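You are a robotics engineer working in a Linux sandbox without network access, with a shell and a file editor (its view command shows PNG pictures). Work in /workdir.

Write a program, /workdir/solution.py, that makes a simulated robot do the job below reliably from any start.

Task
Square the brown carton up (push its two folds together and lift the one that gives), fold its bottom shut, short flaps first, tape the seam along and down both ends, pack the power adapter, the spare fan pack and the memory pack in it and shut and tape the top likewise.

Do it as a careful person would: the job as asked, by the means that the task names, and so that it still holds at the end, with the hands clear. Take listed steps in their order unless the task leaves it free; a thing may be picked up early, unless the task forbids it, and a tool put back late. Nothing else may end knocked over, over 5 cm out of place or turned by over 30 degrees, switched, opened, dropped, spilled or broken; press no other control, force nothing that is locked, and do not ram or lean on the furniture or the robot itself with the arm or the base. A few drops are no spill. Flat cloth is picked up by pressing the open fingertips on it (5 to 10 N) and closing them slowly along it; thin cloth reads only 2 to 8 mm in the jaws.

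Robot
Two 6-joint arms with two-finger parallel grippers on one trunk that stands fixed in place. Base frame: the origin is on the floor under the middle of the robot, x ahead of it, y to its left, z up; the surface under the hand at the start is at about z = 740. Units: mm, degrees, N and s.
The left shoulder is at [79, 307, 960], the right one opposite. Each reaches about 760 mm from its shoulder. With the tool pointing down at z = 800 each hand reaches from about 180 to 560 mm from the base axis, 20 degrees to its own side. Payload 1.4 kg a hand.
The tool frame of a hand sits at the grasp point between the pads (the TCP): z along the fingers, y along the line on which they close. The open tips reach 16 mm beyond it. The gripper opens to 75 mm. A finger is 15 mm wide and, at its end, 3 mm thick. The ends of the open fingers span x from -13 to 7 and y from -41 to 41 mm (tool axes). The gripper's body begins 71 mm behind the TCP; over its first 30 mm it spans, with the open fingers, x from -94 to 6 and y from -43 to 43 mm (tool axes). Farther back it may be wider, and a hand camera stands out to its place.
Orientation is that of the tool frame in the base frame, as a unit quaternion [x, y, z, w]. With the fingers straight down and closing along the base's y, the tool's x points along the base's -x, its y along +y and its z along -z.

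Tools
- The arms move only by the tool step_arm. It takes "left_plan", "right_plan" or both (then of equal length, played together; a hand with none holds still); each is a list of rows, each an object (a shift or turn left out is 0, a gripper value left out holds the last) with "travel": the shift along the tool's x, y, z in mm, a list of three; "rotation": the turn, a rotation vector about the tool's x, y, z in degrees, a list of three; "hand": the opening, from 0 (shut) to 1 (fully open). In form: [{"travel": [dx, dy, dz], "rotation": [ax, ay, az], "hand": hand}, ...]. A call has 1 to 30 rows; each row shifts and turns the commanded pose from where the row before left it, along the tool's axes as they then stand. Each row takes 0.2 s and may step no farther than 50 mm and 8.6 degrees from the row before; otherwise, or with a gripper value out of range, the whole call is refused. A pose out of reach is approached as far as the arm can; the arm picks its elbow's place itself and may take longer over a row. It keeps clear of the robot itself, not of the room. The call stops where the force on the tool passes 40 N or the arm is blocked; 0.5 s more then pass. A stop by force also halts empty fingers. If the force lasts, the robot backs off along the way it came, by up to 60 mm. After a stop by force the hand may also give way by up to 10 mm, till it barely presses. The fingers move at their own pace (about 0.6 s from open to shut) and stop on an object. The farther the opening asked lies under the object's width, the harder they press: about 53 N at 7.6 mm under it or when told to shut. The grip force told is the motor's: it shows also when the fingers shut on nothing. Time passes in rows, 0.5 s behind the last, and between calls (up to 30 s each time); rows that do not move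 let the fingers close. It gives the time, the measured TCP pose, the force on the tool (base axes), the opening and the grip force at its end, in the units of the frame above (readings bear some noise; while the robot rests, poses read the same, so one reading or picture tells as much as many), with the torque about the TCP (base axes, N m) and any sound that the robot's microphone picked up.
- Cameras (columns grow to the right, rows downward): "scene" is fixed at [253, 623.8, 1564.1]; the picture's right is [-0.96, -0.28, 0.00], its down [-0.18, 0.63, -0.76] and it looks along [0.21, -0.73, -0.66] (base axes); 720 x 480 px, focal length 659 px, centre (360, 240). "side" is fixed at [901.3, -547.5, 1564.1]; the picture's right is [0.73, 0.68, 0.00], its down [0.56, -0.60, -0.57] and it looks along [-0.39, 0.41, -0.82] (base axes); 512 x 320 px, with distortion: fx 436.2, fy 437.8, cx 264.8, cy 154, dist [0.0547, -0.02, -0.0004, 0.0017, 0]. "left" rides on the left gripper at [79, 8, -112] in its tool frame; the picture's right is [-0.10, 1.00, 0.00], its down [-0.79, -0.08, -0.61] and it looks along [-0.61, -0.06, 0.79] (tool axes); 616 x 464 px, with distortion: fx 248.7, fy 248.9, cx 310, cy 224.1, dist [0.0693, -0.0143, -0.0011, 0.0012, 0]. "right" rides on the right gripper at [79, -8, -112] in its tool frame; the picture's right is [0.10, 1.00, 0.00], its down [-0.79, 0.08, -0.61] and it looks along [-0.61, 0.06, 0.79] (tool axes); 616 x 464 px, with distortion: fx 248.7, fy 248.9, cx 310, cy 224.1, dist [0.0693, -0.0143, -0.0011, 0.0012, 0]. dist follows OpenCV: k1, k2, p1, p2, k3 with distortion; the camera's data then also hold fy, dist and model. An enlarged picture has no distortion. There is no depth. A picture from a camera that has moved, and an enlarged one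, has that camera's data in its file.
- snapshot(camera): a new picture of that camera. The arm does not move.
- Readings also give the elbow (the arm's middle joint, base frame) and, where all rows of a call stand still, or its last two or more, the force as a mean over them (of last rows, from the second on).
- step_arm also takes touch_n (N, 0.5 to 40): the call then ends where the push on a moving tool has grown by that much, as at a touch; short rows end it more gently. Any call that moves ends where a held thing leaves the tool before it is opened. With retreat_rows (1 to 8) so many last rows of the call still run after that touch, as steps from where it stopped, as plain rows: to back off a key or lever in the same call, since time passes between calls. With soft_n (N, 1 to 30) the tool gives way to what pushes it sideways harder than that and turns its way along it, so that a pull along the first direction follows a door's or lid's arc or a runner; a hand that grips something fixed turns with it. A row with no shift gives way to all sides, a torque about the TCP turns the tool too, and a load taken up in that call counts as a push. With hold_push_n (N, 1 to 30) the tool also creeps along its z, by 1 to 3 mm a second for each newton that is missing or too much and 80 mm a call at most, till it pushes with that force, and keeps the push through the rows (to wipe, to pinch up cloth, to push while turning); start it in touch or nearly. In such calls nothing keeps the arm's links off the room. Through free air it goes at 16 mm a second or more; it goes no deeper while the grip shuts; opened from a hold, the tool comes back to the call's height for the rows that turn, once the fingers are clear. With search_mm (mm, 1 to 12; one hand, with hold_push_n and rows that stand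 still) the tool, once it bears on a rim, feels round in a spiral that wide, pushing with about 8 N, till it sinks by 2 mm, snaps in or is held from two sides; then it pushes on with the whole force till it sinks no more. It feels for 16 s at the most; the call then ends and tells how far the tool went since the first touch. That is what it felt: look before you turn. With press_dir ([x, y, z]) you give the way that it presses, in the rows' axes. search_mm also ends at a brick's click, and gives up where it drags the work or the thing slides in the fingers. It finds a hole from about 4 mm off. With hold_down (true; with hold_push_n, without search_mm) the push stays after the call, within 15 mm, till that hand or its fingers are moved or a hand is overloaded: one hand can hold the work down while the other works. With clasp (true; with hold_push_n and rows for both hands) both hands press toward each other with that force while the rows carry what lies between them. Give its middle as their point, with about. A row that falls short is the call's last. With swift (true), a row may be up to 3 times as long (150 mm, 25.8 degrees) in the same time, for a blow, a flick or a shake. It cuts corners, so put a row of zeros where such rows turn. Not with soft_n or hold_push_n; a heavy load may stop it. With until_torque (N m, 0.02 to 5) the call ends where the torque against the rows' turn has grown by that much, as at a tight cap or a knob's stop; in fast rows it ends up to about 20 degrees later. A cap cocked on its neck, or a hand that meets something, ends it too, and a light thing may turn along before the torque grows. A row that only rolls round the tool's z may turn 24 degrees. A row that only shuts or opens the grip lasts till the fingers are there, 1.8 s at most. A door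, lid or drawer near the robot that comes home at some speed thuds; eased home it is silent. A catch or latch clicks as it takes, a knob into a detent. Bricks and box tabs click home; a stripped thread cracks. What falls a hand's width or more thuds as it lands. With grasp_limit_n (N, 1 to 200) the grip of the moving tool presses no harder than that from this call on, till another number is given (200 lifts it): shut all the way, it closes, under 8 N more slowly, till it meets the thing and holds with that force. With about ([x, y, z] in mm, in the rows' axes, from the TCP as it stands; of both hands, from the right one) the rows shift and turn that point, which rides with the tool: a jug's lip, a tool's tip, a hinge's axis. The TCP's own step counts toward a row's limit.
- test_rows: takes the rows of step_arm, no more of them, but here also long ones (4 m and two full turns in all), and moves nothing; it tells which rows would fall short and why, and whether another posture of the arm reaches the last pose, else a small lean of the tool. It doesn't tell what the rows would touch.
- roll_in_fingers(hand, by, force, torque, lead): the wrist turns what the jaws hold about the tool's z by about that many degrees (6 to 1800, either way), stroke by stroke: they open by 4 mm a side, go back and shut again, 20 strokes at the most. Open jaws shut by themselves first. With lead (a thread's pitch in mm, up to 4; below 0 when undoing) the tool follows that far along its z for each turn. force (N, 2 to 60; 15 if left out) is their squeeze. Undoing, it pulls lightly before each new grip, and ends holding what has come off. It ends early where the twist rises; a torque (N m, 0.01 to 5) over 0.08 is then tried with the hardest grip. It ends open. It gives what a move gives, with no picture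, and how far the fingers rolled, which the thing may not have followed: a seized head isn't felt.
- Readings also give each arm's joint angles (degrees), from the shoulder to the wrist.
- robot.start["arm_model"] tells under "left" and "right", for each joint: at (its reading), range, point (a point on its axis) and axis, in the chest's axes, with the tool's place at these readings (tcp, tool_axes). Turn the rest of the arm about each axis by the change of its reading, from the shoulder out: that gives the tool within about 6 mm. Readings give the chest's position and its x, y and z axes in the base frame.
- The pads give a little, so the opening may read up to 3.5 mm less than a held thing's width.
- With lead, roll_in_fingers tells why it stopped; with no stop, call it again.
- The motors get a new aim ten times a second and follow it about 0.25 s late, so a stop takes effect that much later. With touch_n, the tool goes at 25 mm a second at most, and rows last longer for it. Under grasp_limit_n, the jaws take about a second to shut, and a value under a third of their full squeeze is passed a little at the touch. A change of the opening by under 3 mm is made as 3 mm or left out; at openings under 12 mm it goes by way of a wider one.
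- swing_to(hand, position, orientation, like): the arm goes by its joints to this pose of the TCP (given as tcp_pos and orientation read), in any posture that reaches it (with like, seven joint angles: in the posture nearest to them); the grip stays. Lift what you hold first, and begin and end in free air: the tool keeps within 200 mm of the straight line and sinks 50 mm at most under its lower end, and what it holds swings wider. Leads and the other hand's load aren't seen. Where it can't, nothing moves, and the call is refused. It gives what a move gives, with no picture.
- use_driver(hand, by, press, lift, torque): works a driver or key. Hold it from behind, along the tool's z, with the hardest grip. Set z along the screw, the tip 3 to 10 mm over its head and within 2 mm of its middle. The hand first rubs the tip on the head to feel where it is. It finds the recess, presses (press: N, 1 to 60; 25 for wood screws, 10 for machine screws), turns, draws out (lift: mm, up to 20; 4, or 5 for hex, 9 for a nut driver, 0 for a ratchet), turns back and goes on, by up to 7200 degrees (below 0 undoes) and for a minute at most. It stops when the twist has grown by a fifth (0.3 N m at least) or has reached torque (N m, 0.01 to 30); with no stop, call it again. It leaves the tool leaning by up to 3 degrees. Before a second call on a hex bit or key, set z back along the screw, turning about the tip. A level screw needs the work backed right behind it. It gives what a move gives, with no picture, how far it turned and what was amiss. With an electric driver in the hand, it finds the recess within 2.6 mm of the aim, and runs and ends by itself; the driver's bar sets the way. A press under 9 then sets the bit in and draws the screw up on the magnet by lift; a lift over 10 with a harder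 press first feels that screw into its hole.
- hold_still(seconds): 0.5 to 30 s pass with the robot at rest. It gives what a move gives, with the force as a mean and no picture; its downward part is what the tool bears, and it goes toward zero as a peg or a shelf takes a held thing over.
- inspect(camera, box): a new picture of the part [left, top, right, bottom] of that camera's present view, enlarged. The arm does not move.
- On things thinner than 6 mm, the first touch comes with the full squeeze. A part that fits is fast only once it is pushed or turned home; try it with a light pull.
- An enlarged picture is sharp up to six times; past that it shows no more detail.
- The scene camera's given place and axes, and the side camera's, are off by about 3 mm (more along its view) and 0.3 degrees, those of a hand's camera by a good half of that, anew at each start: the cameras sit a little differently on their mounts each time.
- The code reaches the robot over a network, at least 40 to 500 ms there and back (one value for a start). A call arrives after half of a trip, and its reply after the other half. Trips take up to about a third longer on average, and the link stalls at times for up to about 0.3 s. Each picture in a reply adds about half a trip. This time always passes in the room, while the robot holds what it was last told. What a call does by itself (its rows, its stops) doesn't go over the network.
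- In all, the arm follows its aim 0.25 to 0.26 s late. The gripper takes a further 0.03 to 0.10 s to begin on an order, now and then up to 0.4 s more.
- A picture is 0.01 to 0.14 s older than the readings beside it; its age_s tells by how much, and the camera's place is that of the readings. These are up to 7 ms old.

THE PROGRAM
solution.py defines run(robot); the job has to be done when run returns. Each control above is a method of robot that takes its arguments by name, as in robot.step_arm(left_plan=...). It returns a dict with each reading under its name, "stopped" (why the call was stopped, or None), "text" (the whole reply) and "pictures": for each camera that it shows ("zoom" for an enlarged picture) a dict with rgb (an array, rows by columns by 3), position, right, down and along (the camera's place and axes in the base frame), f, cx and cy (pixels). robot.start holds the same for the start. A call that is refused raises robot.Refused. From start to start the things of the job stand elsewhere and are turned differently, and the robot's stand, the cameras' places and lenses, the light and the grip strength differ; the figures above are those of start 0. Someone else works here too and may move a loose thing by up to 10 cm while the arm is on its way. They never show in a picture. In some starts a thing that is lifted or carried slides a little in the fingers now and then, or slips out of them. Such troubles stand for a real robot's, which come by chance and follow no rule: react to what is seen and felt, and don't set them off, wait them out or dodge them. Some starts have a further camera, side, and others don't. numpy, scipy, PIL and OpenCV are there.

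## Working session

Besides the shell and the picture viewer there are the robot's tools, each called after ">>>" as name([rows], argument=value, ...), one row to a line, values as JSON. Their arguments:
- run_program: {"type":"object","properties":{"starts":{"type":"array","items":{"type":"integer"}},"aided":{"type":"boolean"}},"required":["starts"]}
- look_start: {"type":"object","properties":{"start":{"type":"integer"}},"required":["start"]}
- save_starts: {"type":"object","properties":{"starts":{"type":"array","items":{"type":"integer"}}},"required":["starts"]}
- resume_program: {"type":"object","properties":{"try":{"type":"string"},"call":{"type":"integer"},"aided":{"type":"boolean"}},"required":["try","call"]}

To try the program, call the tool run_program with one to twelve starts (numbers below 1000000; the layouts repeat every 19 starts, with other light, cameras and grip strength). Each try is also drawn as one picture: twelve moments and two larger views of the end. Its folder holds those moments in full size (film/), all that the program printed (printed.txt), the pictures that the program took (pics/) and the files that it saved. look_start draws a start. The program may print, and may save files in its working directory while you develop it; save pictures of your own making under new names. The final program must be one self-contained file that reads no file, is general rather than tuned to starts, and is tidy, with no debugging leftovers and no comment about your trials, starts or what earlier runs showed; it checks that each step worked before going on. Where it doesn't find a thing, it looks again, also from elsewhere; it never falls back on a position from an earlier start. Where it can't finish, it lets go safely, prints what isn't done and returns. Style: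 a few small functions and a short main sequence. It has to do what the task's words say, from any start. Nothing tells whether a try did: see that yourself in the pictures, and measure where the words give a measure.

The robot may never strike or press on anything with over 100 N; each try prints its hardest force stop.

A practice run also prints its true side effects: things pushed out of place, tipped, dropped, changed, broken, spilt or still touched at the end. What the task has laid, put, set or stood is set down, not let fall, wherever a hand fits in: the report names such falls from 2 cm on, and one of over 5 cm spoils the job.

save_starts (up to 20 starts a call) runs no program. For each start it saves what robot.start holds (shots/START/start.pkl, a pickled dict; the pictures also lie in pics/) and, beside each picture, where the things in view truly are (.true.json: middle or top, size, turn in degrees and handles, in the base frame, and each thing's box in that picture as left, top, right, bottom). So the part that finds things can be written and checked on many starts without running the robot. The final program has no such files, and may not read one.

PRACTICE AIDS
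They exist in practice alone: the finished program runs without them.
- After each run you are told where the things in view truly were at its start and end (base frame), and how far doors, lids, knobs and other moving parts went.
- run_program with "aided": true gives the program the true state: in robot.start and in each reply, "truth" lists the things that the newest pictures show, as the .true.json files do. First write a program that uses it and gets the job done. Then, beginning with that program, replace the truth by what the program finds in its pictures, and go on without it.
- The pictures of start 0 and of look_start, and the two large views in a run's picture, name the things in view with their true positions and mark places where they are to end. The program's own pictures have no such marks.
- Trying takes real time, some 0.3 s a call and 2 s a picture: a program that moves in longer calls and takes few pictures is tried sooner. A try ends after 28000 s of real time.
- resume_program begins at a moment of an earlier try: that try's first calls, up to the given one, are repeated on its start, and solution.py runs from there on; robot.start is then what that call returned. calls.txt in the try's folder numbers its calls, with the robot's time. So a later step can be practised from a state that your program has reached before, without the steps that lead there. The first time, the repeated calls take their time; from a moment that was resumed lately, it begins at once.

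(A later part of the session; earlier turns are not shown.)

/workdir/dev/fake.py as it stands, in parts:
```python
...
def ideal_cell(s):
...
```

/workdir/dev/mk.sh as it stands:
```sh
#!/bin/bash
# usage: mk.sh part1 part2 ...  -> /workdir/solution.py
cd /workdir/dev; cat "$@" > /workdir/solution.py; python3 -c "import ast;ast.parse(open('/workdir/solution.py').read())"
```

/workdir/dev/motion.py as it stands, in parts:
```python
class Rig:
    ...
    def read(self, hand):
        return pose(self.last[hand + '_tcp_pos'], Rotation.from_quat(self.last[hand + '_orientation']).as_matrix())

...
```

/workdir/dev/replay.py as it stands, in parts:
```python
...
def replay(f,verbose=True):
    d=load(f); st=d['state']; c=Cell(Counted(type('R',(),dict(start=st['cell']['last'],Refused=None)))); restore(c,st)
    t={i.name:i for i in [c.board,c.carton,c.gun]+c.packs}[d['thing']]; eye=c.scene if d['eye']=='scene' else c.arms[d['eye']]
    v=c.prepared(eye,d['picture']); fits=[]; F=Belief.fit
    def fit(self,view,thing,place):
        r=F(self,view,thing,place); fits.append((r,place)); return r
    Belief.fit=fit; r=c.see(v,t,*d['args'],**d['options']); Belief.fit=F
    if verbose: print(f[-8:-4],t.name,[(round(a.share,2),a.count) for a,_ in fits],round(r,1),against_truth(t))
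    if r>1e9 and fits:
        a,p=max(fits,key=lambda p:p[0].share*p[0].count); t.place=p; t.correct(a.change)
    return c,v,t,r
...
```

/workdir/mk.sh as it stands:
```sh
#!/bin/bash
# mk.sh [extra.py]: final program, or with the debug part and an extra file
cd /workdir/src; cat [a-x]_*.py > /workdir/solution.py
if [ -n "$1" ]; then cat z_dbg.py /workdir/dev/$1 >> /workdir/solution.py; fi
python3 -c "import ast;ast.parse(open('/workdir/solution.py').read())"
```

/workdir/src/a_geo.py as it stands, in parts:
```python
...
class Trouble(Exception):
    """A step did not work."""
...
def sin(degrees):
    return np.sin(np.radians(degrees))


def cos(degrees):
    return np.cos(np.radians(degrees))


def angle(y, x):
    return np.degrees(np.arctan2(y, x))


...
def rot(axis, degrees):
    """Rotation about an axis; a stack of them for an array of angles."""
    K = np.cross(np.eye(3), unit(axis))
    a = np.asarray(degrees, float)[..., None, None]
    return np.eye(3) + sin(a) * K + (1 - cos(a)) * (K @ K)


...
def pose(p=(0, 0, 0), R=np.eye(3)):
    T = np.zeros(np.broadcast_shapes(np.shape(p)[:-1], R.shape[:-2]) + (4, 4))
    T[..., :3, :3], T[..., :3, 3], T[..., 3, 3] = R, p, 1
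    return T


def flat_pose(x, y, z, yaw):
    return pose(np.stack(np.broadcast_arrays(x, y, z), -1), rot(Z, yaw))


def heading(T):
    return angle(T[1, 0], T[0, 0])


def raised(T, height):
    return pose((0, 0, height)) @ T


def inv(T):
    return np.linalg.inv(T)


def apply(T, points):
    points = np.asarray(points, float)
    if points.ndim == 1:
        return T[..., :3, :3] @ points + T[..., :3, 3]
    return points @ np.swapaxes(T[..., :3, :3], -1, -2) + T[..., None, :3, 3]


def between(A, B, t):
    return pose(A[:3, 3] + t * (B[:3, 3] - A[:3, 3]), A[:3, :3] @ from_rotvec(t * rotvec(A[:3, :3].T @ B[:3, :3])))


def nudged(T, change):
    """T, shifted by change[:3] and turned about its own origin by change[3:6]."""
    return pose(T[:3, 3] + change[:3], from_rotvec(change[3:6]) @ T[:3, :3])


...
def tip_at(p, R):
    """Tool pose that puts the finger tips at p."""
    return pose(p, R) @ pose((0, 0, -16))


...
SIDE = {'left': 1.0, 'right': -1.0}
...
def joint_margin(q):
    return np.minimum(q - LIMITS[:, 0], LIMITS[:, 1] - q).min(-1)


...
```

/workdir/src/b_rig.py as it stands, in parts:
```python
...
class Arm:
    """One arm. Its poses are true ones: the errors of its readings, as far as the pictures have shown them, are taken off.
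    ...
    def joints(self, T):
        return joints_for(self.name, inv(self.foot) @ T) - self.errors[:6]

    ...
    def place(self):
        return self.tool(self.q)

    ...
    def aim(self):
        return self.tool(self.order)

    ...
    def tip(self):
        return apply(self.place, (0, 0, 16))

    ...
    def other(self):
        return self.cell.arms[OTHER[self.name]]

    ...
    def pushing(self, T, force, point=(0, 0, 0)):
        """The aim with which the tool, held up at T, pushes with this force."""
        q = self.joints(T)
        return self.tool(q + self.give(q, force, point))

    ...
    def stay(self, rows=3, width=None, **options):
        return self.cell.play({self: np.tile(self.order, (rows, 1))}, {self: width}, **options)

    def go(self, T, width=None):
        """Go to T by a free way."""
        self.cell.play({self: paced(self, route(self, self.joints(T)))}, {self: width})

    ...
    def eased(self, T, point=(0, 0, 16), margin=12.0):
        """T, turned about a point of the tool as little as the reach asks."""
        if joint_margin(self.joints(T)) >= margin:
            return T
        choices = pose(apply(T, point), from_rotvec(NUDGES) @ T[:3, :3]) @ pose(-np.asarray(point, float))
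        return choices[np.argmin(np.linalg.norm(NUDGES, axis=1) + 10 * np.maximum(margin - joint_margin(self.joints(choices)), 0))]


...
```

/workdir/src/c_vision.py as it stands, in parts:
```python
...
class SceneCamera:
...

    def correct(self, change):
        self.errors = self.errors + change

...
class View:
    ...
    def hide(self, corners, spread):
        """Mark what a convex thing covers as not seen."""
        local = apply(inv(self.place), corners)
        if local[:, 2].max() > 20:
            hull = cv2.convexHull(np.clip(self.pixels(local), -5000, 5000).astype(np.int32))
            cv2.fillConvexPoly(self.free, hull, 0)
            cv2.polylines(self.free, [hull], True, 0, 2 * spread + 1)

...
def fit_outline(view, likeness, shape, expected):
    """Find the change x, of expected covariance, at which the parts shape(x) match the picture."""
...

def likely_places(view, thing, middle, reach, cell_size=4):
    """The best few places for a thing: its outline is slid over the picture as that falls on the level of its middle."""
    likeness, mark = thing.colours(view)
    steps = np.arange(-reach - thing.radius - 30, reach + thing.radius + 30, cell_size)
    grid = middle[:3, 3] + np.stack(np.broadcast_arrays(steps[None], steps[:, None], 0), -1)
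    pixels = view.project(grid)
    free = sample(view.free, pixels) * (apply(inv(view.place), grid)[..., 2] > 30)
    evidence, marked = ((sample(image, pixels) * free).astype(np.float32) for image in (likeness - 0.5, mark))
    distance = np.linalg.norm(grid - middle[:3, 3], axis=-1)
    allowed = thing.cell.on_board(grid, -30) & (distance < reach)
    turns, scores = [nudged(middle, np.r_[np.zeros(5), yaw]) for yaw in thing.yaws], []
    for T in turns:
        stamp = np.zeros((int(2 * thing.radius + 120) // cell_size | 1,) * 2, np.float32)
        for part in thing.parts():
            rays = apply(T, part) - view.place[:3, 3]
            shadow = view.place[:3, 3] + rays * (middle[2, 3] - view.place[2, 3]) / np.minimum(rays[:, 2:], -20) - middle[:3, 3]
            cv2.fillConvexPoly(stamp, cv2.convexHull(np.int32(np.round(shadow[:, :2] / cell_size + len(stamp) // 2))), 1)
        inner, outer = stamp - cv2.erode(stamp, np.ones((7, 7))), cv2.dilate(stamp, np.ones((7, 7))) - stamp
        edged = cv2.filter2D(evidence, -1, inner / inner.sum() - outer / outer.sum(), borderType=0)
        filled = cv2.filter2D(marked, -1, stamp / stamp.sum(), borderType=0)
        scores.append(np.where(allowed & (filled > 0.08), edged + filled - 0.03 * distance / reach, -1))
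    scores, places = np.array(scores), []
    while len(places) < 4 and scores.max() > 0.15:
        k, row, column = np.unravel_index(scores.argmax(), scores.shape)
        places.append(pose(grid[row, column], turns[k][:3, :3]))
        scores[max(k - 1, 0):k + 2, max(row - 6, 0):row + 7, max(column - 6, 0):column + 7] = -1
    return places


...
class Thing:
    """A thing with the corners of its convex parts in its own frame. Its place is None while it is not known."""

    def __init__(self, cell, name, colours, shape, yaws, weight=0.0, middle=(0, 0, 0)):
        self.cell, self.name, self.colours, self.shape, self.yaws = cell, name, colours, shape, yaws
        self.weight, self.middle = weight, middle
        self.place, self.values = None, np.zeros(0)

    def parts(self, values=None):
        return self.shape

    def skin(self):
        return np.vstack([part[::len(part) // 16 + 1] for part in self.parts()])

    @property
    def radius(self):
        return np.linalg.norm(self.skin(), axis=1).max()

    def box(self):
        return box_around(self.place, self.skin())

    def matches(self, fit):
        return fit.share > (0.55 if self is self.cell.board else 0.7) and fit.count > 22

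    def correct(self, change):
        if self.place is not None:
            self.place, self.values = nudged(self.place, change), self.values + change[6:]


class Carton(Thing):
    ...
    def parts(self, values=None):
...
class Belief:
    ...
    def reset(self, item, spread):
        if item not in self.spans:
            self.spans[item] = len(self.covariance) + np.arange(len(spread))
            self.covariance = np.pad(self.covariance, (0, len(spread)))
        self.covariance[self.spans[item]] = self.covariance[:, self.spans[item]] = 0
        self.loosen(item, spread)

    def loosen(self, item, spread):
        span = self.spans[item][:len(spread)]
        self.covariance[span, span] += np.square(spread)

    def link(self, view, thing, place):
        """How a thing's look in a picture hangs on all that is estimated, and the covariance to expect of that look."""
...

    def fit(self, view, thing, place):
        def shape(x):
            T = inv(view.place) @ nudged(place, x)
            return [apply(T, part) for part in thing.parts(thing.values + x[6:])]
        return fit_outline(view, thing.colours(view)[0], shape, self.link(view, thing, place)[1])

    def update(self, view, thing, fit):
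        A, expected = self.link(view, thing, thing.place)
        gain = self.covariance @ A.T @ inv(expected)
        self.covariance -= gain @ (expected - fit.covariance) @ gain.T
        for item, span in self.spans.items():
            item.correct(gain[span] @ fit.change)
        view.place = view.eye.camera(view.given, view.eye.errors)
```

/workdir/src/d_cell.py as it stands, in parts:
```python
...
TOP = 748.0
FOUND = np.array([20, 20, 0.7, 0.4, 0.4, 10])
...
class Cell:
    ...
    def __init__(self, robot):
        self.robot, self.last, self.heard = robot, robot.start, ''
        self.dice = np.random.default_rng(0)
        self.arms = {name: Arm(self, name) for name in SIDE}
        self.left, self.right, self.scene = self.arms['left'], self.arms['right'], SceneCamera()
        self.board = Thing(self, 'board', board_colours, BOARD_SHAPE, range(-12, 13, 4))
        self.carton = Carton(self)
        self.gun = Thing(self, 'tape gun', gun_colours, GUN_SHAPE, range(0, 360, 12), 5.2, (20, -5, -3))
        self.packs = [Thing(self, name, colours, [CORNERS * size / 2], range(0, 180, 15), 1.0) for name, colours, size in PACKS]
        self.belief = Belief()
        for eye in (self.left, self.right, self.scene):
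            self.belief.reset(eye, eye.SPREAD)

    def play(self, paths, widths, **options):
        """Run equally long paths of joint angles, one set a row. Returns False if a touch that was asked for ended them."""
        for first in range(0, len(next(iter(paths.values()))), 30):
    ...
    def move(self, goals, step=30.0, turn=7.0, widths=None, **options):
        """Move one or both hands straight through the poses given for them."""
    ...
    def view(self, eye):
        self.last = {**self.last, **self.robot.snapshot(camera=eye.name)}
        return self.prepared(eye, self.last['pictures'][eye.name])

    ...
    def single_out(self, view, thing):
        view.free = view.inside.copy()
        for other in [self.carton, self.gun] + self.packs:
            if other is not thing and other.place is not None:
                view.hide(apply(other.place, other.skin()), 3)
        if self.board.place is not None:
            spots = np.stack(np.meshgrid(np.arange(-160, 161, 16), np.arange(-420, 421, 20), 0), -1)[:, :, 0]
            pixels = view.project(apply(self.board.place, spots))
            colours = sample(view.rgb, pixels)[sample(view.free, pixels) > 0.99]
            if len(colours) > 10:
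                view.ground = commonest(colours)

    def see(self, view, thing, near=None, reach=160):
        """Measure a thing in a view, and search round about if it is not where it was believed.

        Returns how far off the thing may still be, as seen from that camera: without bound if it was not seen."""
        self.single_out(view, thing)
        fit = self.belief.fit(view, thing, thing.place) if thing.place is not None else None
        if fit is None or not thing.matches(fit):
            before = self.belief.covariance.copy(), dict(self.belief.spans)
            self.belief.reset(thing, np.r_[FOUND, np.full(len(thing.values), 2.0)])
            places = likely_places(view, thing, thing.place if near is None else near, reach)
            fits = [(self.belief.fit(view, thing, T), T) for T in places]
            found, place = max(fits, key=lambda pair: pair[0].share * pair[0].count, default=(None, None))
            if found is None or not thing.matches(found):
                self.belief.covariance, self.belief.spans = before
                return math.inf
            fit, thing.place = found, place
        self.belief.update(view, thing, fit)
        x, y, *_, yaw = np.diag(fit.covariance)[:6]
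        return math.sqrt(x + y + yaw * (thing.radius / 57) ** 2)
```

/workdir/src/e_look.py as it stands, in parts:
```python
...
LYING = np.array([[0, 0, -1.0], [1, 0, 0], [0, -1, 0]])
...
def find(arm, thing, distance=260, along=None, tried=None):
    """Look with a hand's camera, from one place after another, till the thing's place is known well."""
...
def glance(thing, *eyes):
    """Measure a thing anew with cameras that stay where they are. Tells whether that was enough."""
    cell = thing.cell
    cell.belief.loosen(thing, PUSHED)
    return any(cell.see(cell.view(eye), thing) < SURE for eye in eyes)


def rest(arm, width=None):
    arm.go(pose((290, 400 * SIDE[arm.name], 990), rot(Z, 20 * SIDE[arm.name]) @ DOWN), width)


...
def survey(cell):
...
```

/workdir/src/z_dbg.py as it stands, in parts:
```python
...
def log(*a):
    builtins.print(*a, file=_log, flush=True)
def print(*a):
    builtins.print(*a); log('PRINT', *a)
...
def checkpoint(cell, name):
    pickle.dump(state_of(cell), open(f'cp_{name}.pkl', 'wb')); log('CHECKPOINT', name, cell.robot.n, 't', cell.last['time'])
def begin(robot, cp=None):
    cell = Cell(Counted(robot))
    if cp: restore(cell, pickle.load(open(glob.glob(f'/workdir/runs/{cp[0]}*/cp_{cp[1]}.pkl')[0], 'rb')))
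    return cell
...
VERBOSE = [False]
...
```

```bash
cd /workdir && python3 - <<'EOF'
import re
def sub(f, a, b):
    s = open(f).read(); assert s.count(a) == 1, (f, a, s.count(a)); open(f, 'w').write(s.replace(a, b))
f = 'src/c_vision.py'
sub(f, "def likely_places(view, thing, middle, reach, cell_size=4):", "def likely_places(view, thing, middle, values, reach, cell_size=4):")
sub(f, "        for part in thing.parts():\n            rays", "        for part in thing.parts(values):\n            rays")
sub(f, '''    """A thing with the corners of its convex parts in its own frame. Its place is None while it is not known."""''',
 '''    """A thing with the corners of its convex parts in its own frame. Its place is None while it is not known.

    Its guesses are other pairs of place and values that it may have, till it is seen again."""''')
sub(f, "        self.place, self.values = None, np.zeros(0)\n", "        self.place, self.values, self.guesses = None, np.zeros(0), []\n")
sub(f, '''    def correct(self, change):
        if self.place is not None:''', '''    def expect(self, spread, *guesses):
        (self.place, self.values), *self.guesses = guesses
        self.cell.belief.reset(self, spread)

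    def correct(self, change):
        if self.place is not None:''')
sub(f, '''    def fit(self, view, thing, place):
        def shape(x):
            T = inv(view.place) @ nudged(place, x)
            return [apply(T, part) for part in thing.parts(thing.values + x[6:])]
        return fit_outline(view, thing.colours(view)[0], shape, self.link(view, thing, place)[1])
''', '''    def fit(self, view, thing, place, values):
        def shape(x):
            T = inv(view.place) @ nudged(place, x)
            return [apply(T, part) for part in thing.parts(values + x[6:])]
        return fit_outline(view, thing.colours(view)[0], shape, self.link(view, thing, place)[1])

    def best_fit(self, view, thing, guesses):
        """The fit, place and values of the guess that matches a view best, or None."""
        fits = [(self.fit(view, thing, *guess), *guess) for guess in guesses]
        return max((f for f in fits if thing.matches(f[0])), key=lambda f: f[0].share ** 3 * f[0].count, default=None)
''')
f = 'src/d_cell.py'
s = open(f).read()
i = s.index("        self.single_out(view, thing)\n        fit = self.belief.fit")
s = s[:i] + '''        self.single_out(view, thing)
        guesses = [(thing.place, thing.values)] + thing.guesses
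        best = self.belief.best_fit(view, thing, guesses) if thing.place is not None else None
        if best is None and reach:
            before = self.belief.covariance.copy(), dict(self.belief.spans)
            self.belief.loosen(thing, FOUND)
            best = self.belief.best_fit(view, thing, [(T, values) for place, values in guesses
                                                      for T in likely_places(view, thing, place if near is None else near, values, reach)])
            if best is None:
                self.belief.covariance, self.belief.spans = before
        if best is None:
            return math.inf
        (fit, thing.place, thing.values), thing.guesses = best, []
        self.belief.update(view, thing, fit)
        x, y, *_, yaw = np.diag(fit.covariance)[:6]
        return math.sqrt(x + y + yaw * (thing.radius / 57) ** 2)
'''
s = s.replace('''        for eye in (self.left, self.right, self.scene):
            self.belief.reset(eye, eye.SPREAD)
''', '''        for eye in (self.left, self.right, self.scene):
            self.belief.reset(eye, eye.SPREAD)
        for thing in [self.board, self.carton, self.gun] + self.packs:
            self.belief.reset(thing, np.r_[FOUND, np.full(len(thing.values), 2.0)])
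''')
s = s.replace('''            before = self.belief.covariance.copy(), dict(self.belief.spans)
            self.belief.loosen(thing, FOUND)''', '''            before = self.belief.covariance.copy()
            self.belief.loosen(thing, FOUND)''').replace("self.belief.covariance, self.belief.spans = before", "self.belief.covariance = before")
s = s.replace('''        for other in [self.carton, self.gun] + self.packs:
            if other is not thing and other.place is not None:
                view.hide(apply(other.place, other.skin()), 3)''', '''        for other in [self.carton, self.gun] + self.packs:
            if other is not thing and other.place is not None:
                view.hide(apply(other.place, other.skin()), 3)''')
open(f, 'w').write(s)
sub('dev/replay.py', "def fit(self,view,thing,place):\n        r=F(self,view,thing,place); fits.append((r,place)); return r", "def fit(self,view,thing,place,values):\n        r=F(self,view,thing,place,values); fits.append((r,(place,values))); return r")
sub('dev/replay.py', "t.place=p; t.correct", "t.place,t.values=p; t.correct")
EOF
cat > src/f_square.py <<'EOF'


# ---------------------------------------------------------------- squaring the carton and standing it up

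STANDING, UPRIGHT = TOP + 121, TOP + 47


def touch(arm, frame, R, point, force=(0, 0, 0)):
    """The aim with which the finger tips push with a force at a point. The tool's axes R, point and force are in a frame."""
    return arm.pushing(arm.eased(frame @ tip_at(point, R)), frame[:3, :3] @ force, (0, 0, 12))


def under(carton):
    """Level frame on the board under the middle of the wall on which the carton lies; y runs to the left along that wall."""
    skew = carton.values[0]
    x, y, _ = apply(carton.place, (75 * sin(skew), 75 * cos(skew), 0))
    return flat_pose(x, y, TOP, heading(carton.place) - 90)


def expect_skews(carton, wall, *skews):
    guesses = [(wall @ pose((0, 0, 3.5), LYING) @ pose((-75 * sin(s), -75 * cos(s), 0)), np.r_[s, np.zeros(8)]) for s in skews]
    carton.expect(np.r_[8, 12, 3, 0.4, 0.4, 4, 8, np.full(8, 2.0)], *guesses)


def at_left_fold(arm, wall, off, height, force=(0, 0, 0)):
    return touch(arm, wall, aim((0.2, -0.65, -1), -X), (-5, 114 + off, height), force)


def at_right_fold(arm, wall, opened, force=(0, 0, 0), off=0.0, lift=0.0):
    """The finger at the right fold, when the wall under that fold has risen by this angle."""
    slope, grip = max(opened, 90), np.interp(opened, (0, 45), (3, 15))
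    point = np.array([-5, -110 - 150 * cos(opened), 3.5 + 150 * sin(opened) + lift])
    point += grip * np.array([0, cos(slope), -sin(slope)]) - (6 + off) * np.array([0, sin(slope), cos(slope)])
    return touch(arm, wall, aim((0.15, 0, -1), -X), point, force)


def push_folds(cell):
    """The left finger stands at the left fold; the right one pushes the right fold toward it and lifts it as it gives."""
    left, right, carton = cell.left, cell.right, cell.carton
    approach(carton, 0, lambda: {left: at_left_fold(left, under(carton), 15, 80), right: at_right_fold(right, under(carton), 0, off=15, lift=80)})
    wall = under(carton)
    expect_skews(carton, wall, 88, 60, 30, 0)

    def both(opened, force, **options):
        cell.move({left: [at_left_fold(left, wall, 0, 0, (0, -0.7 * force, -10))],
                   right: [at_right_fold(right, wall, opened, (0, force, 0), **options)]}, step=10)
    cell.move({left: [at_left_fold(left, wall, 14, -2), at_left_fold(left, wall, -3, 0)],
               right: [at_right_fold(right, wall, 0, off=14, lift=-4), at_right_fold(right, wall, 0, off=-3)]}, step=12)
    both(0, 4)
    low = right.tip[2]
    for force, lift in ((8, 0), (12, 8), (16, 12), (20, 16), (24, 20)):
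        both(0, force, lift=lift)
        if right.tip[2] > low + 10:
            break
    for opened, force in ((12, 15), (20, 10), (30, 6), (45, 3), (60, 2), (75, 2), (90, 2), (105, 2)):
        both(opened, force)
    right.move(at_right_fold(right, wall, 110, (0, 1, -3)), step=10)
    left.move(at_left_fold(left, wall, 5, 8), at_left_fold(left, wall, 120, 80), step=20)
    return wall


def overbend(arm, wall, start, furthest):
    """Lean the walls past square, since their creases spring back, and let them come back slowly."""
    way = np.linspace(start, furthest, 5)
    arm.move(*[at_right_fold(arm, wall, a, (0, 1, -4 * (a > 100))) for a in way], step=10)
    arm.stay(3)
    arm.move(*[at_right_fold(arm, wall, a) for a in np.linspace(furthest, 80, 5)], at_right_fold(arm, wall, 70, off=20, lift=40), step=12)


def square(cell):
    carton, right, furthest = cell.carton, cell.right, 128.0
    for _ in range(8):
        skew = carton.values[0]
        if skew < 3:
            return
        if skew > 55:
            wall, start = push_folds(cell), 110
            rest(cell.left)
        else:
            approach(carton, 0, lambda: {right: at_right_fold(right, under(carton), 85 - carton.values[0], off=20, lift=45)})
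            wall, start = under(carton), 90 - carton.values[0]
            right.move(at_right_fold(right, wall, start - 5, off=15), step=15)
            furthest = min(furthest + skew, 160)
        expect_skews(carton, wall, 5, 25, 50, 88)
        overbend(right, wall, start, furthest)
        for arm in (cell.left, right):
            find(arm, carton, 340, (1, -0.4 * SIDE[arm.name], -1))
    raise Trouble('the carton does not stay square')


def station(cell):
    """Where the carton is to stand while it is shut and taped: on the board and within easy reach of both hands."""
    x = max(400, cell.board.place[0, 3] - 70)
    return flat_pose(x, -130 + 0.55 * (x - 400), STANDING, 120)


def flap_grip(arm, carton, goal):
    """The easiest hold on the upper flap of the lying carton, and the hand's place once it has bent that flap up."""
    def ease(grip):
        hold, bent = grip
        way = [raised(bent @ pose((0, 0, -60)), -20), bent, between(raised(bent, 80), raised(goal @ hold, 50), 0.5), goal @ hold]
        return min(joint_margin(arm.joints(np.array(way))).min(), 12) - 0.3 * angle(-bent[2, 2], 1) - 0.1 * abs(angle(-hold[0, 2], -hold[2, 2]) - 52)
    holds = [tip_at((0, -76.7, 88), aim(-cos(a) * Z - sin(a) * X, side * (X - Z))) for a in range(20, 71, 8) for side in (1, -1)]
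    hinge = pose((0, -76.7, 45.5))
    return max(((hold, carton.place @ hinge @ pose(R=rot(X, bend)) @ inv(hinge) @ hold) for hold in holds for bend in (20, 27, 35, 45)), key=ease)


def stand_up(cell):
    """Lift the carton by its upper flap and stand it at the station with its bottom upward."""
    arm, carton, goal = cell.left, cell.carton, station(cell)
    rest(cell.right)
    approach(carton, 60, lambda: {arm: raised(flap_grip(arm, carton, goal)[1] @ pose((0, 0, -75)), -20)})
    hold, bent = flap_grip(arm, carton, goal)
    arm.move(raised(bent, -15), step=12)
    arm.move(bent, width=0, step=4, grasp_limit_n=40)
    arm.stay(4)
    lifted = raised(bent, TOP + 190 - carton.place[2, 3])
    carton.expect(np.r_[8, 8, 0.7, 0.6, 0.6, 5, 3, np.full(8, 4.0)], (goal, carton.values), (carton.place, carton.values))
    arm.move(lifted, step=10)
    arm.move(raised(goal @ hold, 45), step=12, turn=4)
    arm.move(goal @ hold, step=6)
    arm.stay(4, 40)
    arm.move(goal @ hold @ pose((0, 0, -80)), step=15)
    find(arm, carton, 380, (0.6, -0.6, -1))
    if carton.place[2, 2] < 0.9:
        raise Trouble('the carton does not stand')
EOF
python3 - <<'EOF'
f='/workdir/src/e_look.py'
s=open(f).read()
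s=s.replace('''def rest(arm, width=None):''','''def approach(thing, width, goals):
    """Bring hands to the places that goals() gives by a thing, and follow the thing if it has been moved meanwhile."""
    cell = thing.cell
    for _ in range(4):
        before, arms = apply(thing.place, thing.skin()), goals()
        for arm, T in arms.items():
            arm.go(T, width)
        if not glance(thing, *arms, cell.scene):
            find(next(iter(arms)), thing)
        elif np.linalg.norm(apply(thing.place, thing.skin()) - before, axis=1).max() < 15:
            return
    raise Trouble(f'the {thing.name} is not seen from near by')


def rest(arm, width=None):''')
open(f,'w').write(s)
EOF
cat > dev/x2.py <<'EOF'
def run(robot):
    cell = begin(robot)
    try:
        survey(cell); checkpoint(cell, 'surveyed'); VERBOSE[0] = True
        square(cell); checkpoint(cell, 'square')
        stand_up(cell); checkpoint(cell, 'standing')
    except Exception: log(traceback.format_exc())
EOF
cat > dev/t8.py <<'EOF'
exec(open('/workdir/dev/fake.py').read())
import traceback
for s in range(19):
    c=ideal_cell(s); t0=time.time(); low=[99,99]
    rows=Arm.rows
    def r(self,path,width):
        k=self.name=='right'; low[k]=min(low[k],joint_margin(path).min()); return rows(self,path,width)
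    try:
        survey(c); Arm.rows=r
        see=c.see
        def see2(v,t,*a,**k):
            if t is c.carton and t.values[0]==5: t.values[0]=2
            return see(v,t,*a,**k)
        c.see=see2
        square(c); a=list(low); low[:]=99,99
        h,b=flap_grip(c.left,c.carton,station(c))
        stand_up(c)
        print(s,np.round(a),np.round(low),round(angle(-h[0,2],-h[2,2])),round(angle(-b[2,2],1)),station(c)[:2,3],c.robot.rows,c.robot.calls,c.robot.pics,round(time.time()-t0))
    except Trouble as e: print(s,e,[(f.name,f.lineno) for f in traceback.extract_tb(e.__traceback__)[1:4]])
    Arm.rows=rows
EOF
python3 dev/t8.py
```

```text
0 [10. 13.] [31. 10.] 52 12 [ 434.  -111.3] 456 50 18 2
1 [10. 15.] [18. 10.] 52 12 [ 400. -130.] 486 50 18 2
2 [10. 17.] [11. 10.] 44 14 [ 400. -130.] 496 50 18 2
3 [10. 14.] [17. 10.] 52 12 [ 436.  -110.2] 475 50 18 2
4 [10. 15.] [18. 10.] 52 12 [ 400. -130.] 484 50 18 2
5 [10. 14.] [20. 10.] 52 12 [ 429. -114.] 469 51 18 2
6 [10. 15.] [35. 10.] 52 12 [ 400. -130.] 539 53 18 2
7 [10. 17.] [14. 10.] 68 12 [ 400. -130.] 482 50 18 2
8 [10. 15.] [35. 10.] 52 12 [ 400. -130.] 542 53 18 2
9 [10. 12.] [30. 10.] 52 12 [486.  -82.7] 484 51 18 2
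10 [10. 15.] [30. 10.] 52 12 [ 400. -130.] 500 51 18 2
11 [10. 16.] [11. 10.] 52 12 [ 400. -130.] 500 50 18 2
12 [10. 15.] [26. 10.] 52 12 [ 400. -130.] 506 51 18 2
13 [10. 14.] [20. 10.] 52 12 [ 427.  -115.2] 469 51 18 2
14 [10. 14.] [25. 10.] 52 12 [ 440. -108.] 479 50 18 2
15 [10. 16.] [21. 10.] 52 12 [ 400. -130.] 491 51 18 2
16 [10. 13.] [25. 10.] 52 12 [484.  -83.8] 465 49 18 2
17 [10. 16.] [24. 10.] 52 12 [ 400. -130.] 477 51 18 2
18 [10. 15.] [18. 10.] 52 12 [ 400. -130.] 489 50 18 2
```

```bash
cd /workdir && ./mk.sh x2.py
```

```text
(no output)
```

>>> run_program(starts=[15,18], aided=true)

```text
start 15: the program ran to its end; ended at 266 s after 132 calls; force stops 0; side effects: none; picture: runs/059_start15/film.png
truly, at the start (base frame, mm): brown carton middle [375.0, -129.0, 750.0], turned -90.0 degrees; power adapter middle [526.0, 106.0, 763.0], turned -71.0 degrees; brown carton inside top [335.0, -129.0, 826.0], turned -90.0 degrees; spare fan pack middle [302.0, 67.0, 761.0], turned -155.0 degrees; memory pack middle [420.0, 240.0, 757.0], turned -104.0 degrees; brown carton back wall middle [375.0, -279.0, 759.0], turned to 178.0 degrees (shut 90.0, open 0.0); grey work board middle [405.0, -204.0, 744.0], turned -90.0 degrees; brown carton back bottom flap middle [292.0, -279.0, 759.0], turned to 0.0 degrees (shut 90.0, open 0.0); brown carton right wall middle [375.0, -314.0, 752.0], turned to 2.0 degrees (shut 90.0, open 0.0); brown carton back top flap middle [459.0, -278.0, 759.0], turned to 0.0 degrees (shut 90.0, open 0.0); brown carton right bottom flap middle [296.0, -314.0, 752.0], turned to -0.0 degrees (shut 90.0, open 0.0); brown carton left wall middle [375.0, -94.0, 756.0], turned to 2.0 degrees (shut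 90.0, open 0.0); brown carton front bottom flap middle [291.0, -129.0, 750.0], turned to 0.0 degrees (shut 90.0, open 0.0); brown carton right top flap middle [455.0, -313.0, 752.0], turned to -0.0 degrees (shut 90.0, open 0.0); brown carton front top flap middle [459.0, -128.0, 750.0], turned to 0.0 degrees (shut 90.0, open 0.0); brown carton left bottom flap middle [295.0, -94.0, 756.0], turned to 0.0 degrees (shut 90.0, open 0.0)
truly, at the end (base frame, mm): brown carton middle [318.0, -126.0, 869.0], turned -59.0 degrees; power adapter middle [526.0, 106.0, 763.0], turned -71.0 degrees; brown carton inside top [384.0, -87.0, 909.0], turned -59.0 degrees; spare fan pack middle [304.0, 115.0, 761.0], turned -168.0 degrees; memory pack middle [420.0, 240.0, 757.0], turned -104.0 degrees; brown carton right bottom flap middle [449.0, -206.0, 949.0], turned to -0.0 degrees (shut 90.0, open 0.0); brown carton left bottom flap middle [337.0, -13.0, 949.0], turned to 1.4 degrees (shut 90.0, open 0.0); brown carton front bottom flap middle [318.0, -126.0, 953.0], turned to 0.7 degrees (shut 90.0, open 0.0); brown carton right wall middle [449.0, -206.0, 869.0], turned to 71.7 degrees (shut 90.0, open 0.0); red tape gun middle [402.0, -512.0, 777.0], turned 6.0 degrees; brown carton right top flap middle [449.0, -206.0, 790.0], turned to -0.0 degrees (shut 90.0, open 0.0); brown carton left wall middle [337.0, -13.0, 869.0], turned to 71.7 degrees (shut 90.0, open 0.0); grey work board middle [405.0, -204.0, 744.0], turned -90.0 degrees; brown carton front top flap middle [318.0, -126.0, 786.0], turned to 0.8 degrees (shut 90.0, open 0.0); brown carton back bottom flap middle [467.0, -93.0, 953.0], turned to 0.7 degrees (shut 90.0, open 0.0); brown carton back wall middle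 [468.0, -92.0, 869.0], turned to 108.3 degrees (shut 90.0, open 0.0)
truly, parts that move: brown carton back wall turns from 90 (shut) to 0 (open) degrees: 178 at the start, 45 to 178 on the way, 108.3 at the end; brown carton back bottom flap turns from 90 (shut) to 0 (open) degrees: 0 at the start, -14 to 1.3 on the way, 0.7 at the end; brown carton right wall turns from 90 (shut) to 0 (open) degrees: 2 at the start, 2 to 135 on the way, 71.7 at the end; brown carton back top flap turns from 90 (shut) to 0 (open) degrees: 0 at the start, -0.1 to 0 on the way, -0.1 at the end; brown carton right bottom flap turns from 90 (shut) to 0 (open) degrees: -0 at the start, -0 to -0 on the way, -0 at the end; brown carton left wall turns from 90 (shut) to 0 (open) degrees: 2 at the start, 2 to 135 on the way, 71.7 at the end; brown carton front bottom flap turns from 90 (shut) to 0 (open) degrees: 0 at the start, 0 to 0.8 on the way, 0.7 at the end; brown carton right top flap turns from 90 (shut) to 0 (open) degrees: -0 at the start, -0 to -0 on the way, -0 at the end

start 18: the program ran to its end; ended at 144 s after 70 calls; force stops 0; side effects: parcel right is still touched; picture: runs/059_start18/film.png
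truly, at the start (base frame, mm): brown carton middle [430.0, -105.0, 750.0], turned -90.0 degrees; power adapter middle [605.0, 129.0, 763.0], turned -88.0 degrees; brown carton inside top [390.0, -105.0, 826.0], turned -90.0 degrees; spare fan pack middle [354.0, 84.0, 761.0], turned -59.0 degrees; memory pack middle [545.0, 238.0, 758.0], turned -17.0 degrees; brown carton left bottom flap middle [350.0, -70.0, 756.0], turned to 0.0 degrees (shut 90.0, open 0.0); brown carton front bottom flap middle [346.0, -105.0, 750.0], turned to 0.0 degrees (shut 90.0, open 0.0); brown carton left wall middle [430.0, -70.0, 756.0], turned to 2.0 degrees (shut 90.0, open 0.0); brown carton back bottom flap middle [346.0, -255.0, 759.0], turned to 0.0 degrees (shut 90.0, open 0.0); grey work board middle [460.0, -180.0, 744.0], turned -90.0 degrees; brown carton back wall middle [430.0, -255.0, 759.0], turned to 178.0 degrees (shut 90.0, open 0.0); brown carton right bottom flap middle [350.0, -290.0, 752.0], turned to -0.0 degrees (shut 90.0, open 0.0); brown carton left top flap middle [510.0, -70.0, 756.0], turned to 0.0 degrees (shut 90.0, open 0.0); brown carton front top flap middle [514.0, -105.0, 750.0], turned to 0.0 degrees (shut 90.0, open 0.0); brown carton right wall middle [430.0, -290.0, 752.0], turned to 2.0 degrees (shut 90.0, open 0.0); brown carton back top flap middle [514.0, -255.0, 759.0], turned to 0.0 degrees (shut 90.0, open 0.0)
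truly, at the end (base frame, mm): brown carton middle [428.0, -59.0, 750.0], turned -87.0 degrees; power adapter middle [605.0, 129.0, 763.0], turned -88.0 degrees; brown carton inside top [389.0, -61.0, 827.0], turned -87.0 degrees; spare fan pack middle [353.0, 105.0, 761.0], turned -76.0 degrees; memory pack middle [545.0, 238.0, 758.0], turned -17.0 degrees; brown carton right wall middle [431.0, -117.0, 806.0], turned to 135.0 degrees (shut 90.0, open 0.0); brown carton right bottom flap middle [351.0, -121.0, 806.0], turned to -0.0 degrees (shut 90.0, open 0.0); brown carton right top flap middle [511.0, -113.0, 806.0], turned to -0.0 degrees (shut 90.0, open 0.0); brown carton front bottom flap middle [344.0, -63.0, 751.0], turned to 0.5 degrees (shut 90.0, open 0.0); brown carton back wall middle [423.0, 47.0, 860.0], turned to 45.0 degrees (shut 90.0, open 0.0); brown carton front top flap middle [512.0, -55.0, 750.0], turned to 0.6 degrees (shut 90.0, open 0.0); grey work board middle [460.0, -180.0, 744.0], turned -90.0 degrees; brown carton back bottom flap middle [340.0, 43.0, 860.0], turned to -0.6 degrees (shut 90.0, open 0.0); brown carton back top flap middle [507.0, 51.0, 859.0], turned to 0.0 degrees (shut 90.0, open 0.0); brown carton left wall middle [420.0, 105.0, 804.0], turned to 135.0 degrees (shut 90.0, open 0.0); brown carton left bottom flap middle [340.0, 100.0, 806.0], turned to 3.2 degrees (shut 90.0, open 0.0)
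truly, parts that move: brown carton left bottom flap turns from 90 (shut) to 0 (open) degrees: 0 at the start, 0 to 3.2 on the way, 3.2 at the end; brown carton front bottom flap turns from 90 (shut) to 0 (open) degrees: 0 at the start, 0 to 0.5 on the way, 0.5 at the end; brown carton left wall turns from 90 (shut) to 0 (open) degrees: 2 at the start, 2 to 135 on the way, 135 at the end; brown carton back bottom flap turns from 90 (shut) to 0 (open) degrees: 0 at the start, -0.6 to 0 on the way, -0.6 at the end; brown carton back wall turns from 90 (shut) to 0 (open) degrees: 178 at the start, 45 to 178 on the way, 45 at the end; brown carton right bottom flap turns from 90 (shut) to 0 (open) degrees: -0 at the start, -0 to -0 on the way, -0 at the end; brown carton left top flap turns from 90 (shut) to 0 (open) degrees: 0 at the start, 0 to 0 on the way, 0 at the end; brown carton front top flap turns from 90 (shut) to 0 (open) degrees: 0 at the start, 0 to 0.6 on the way, 0.6 at the end
```

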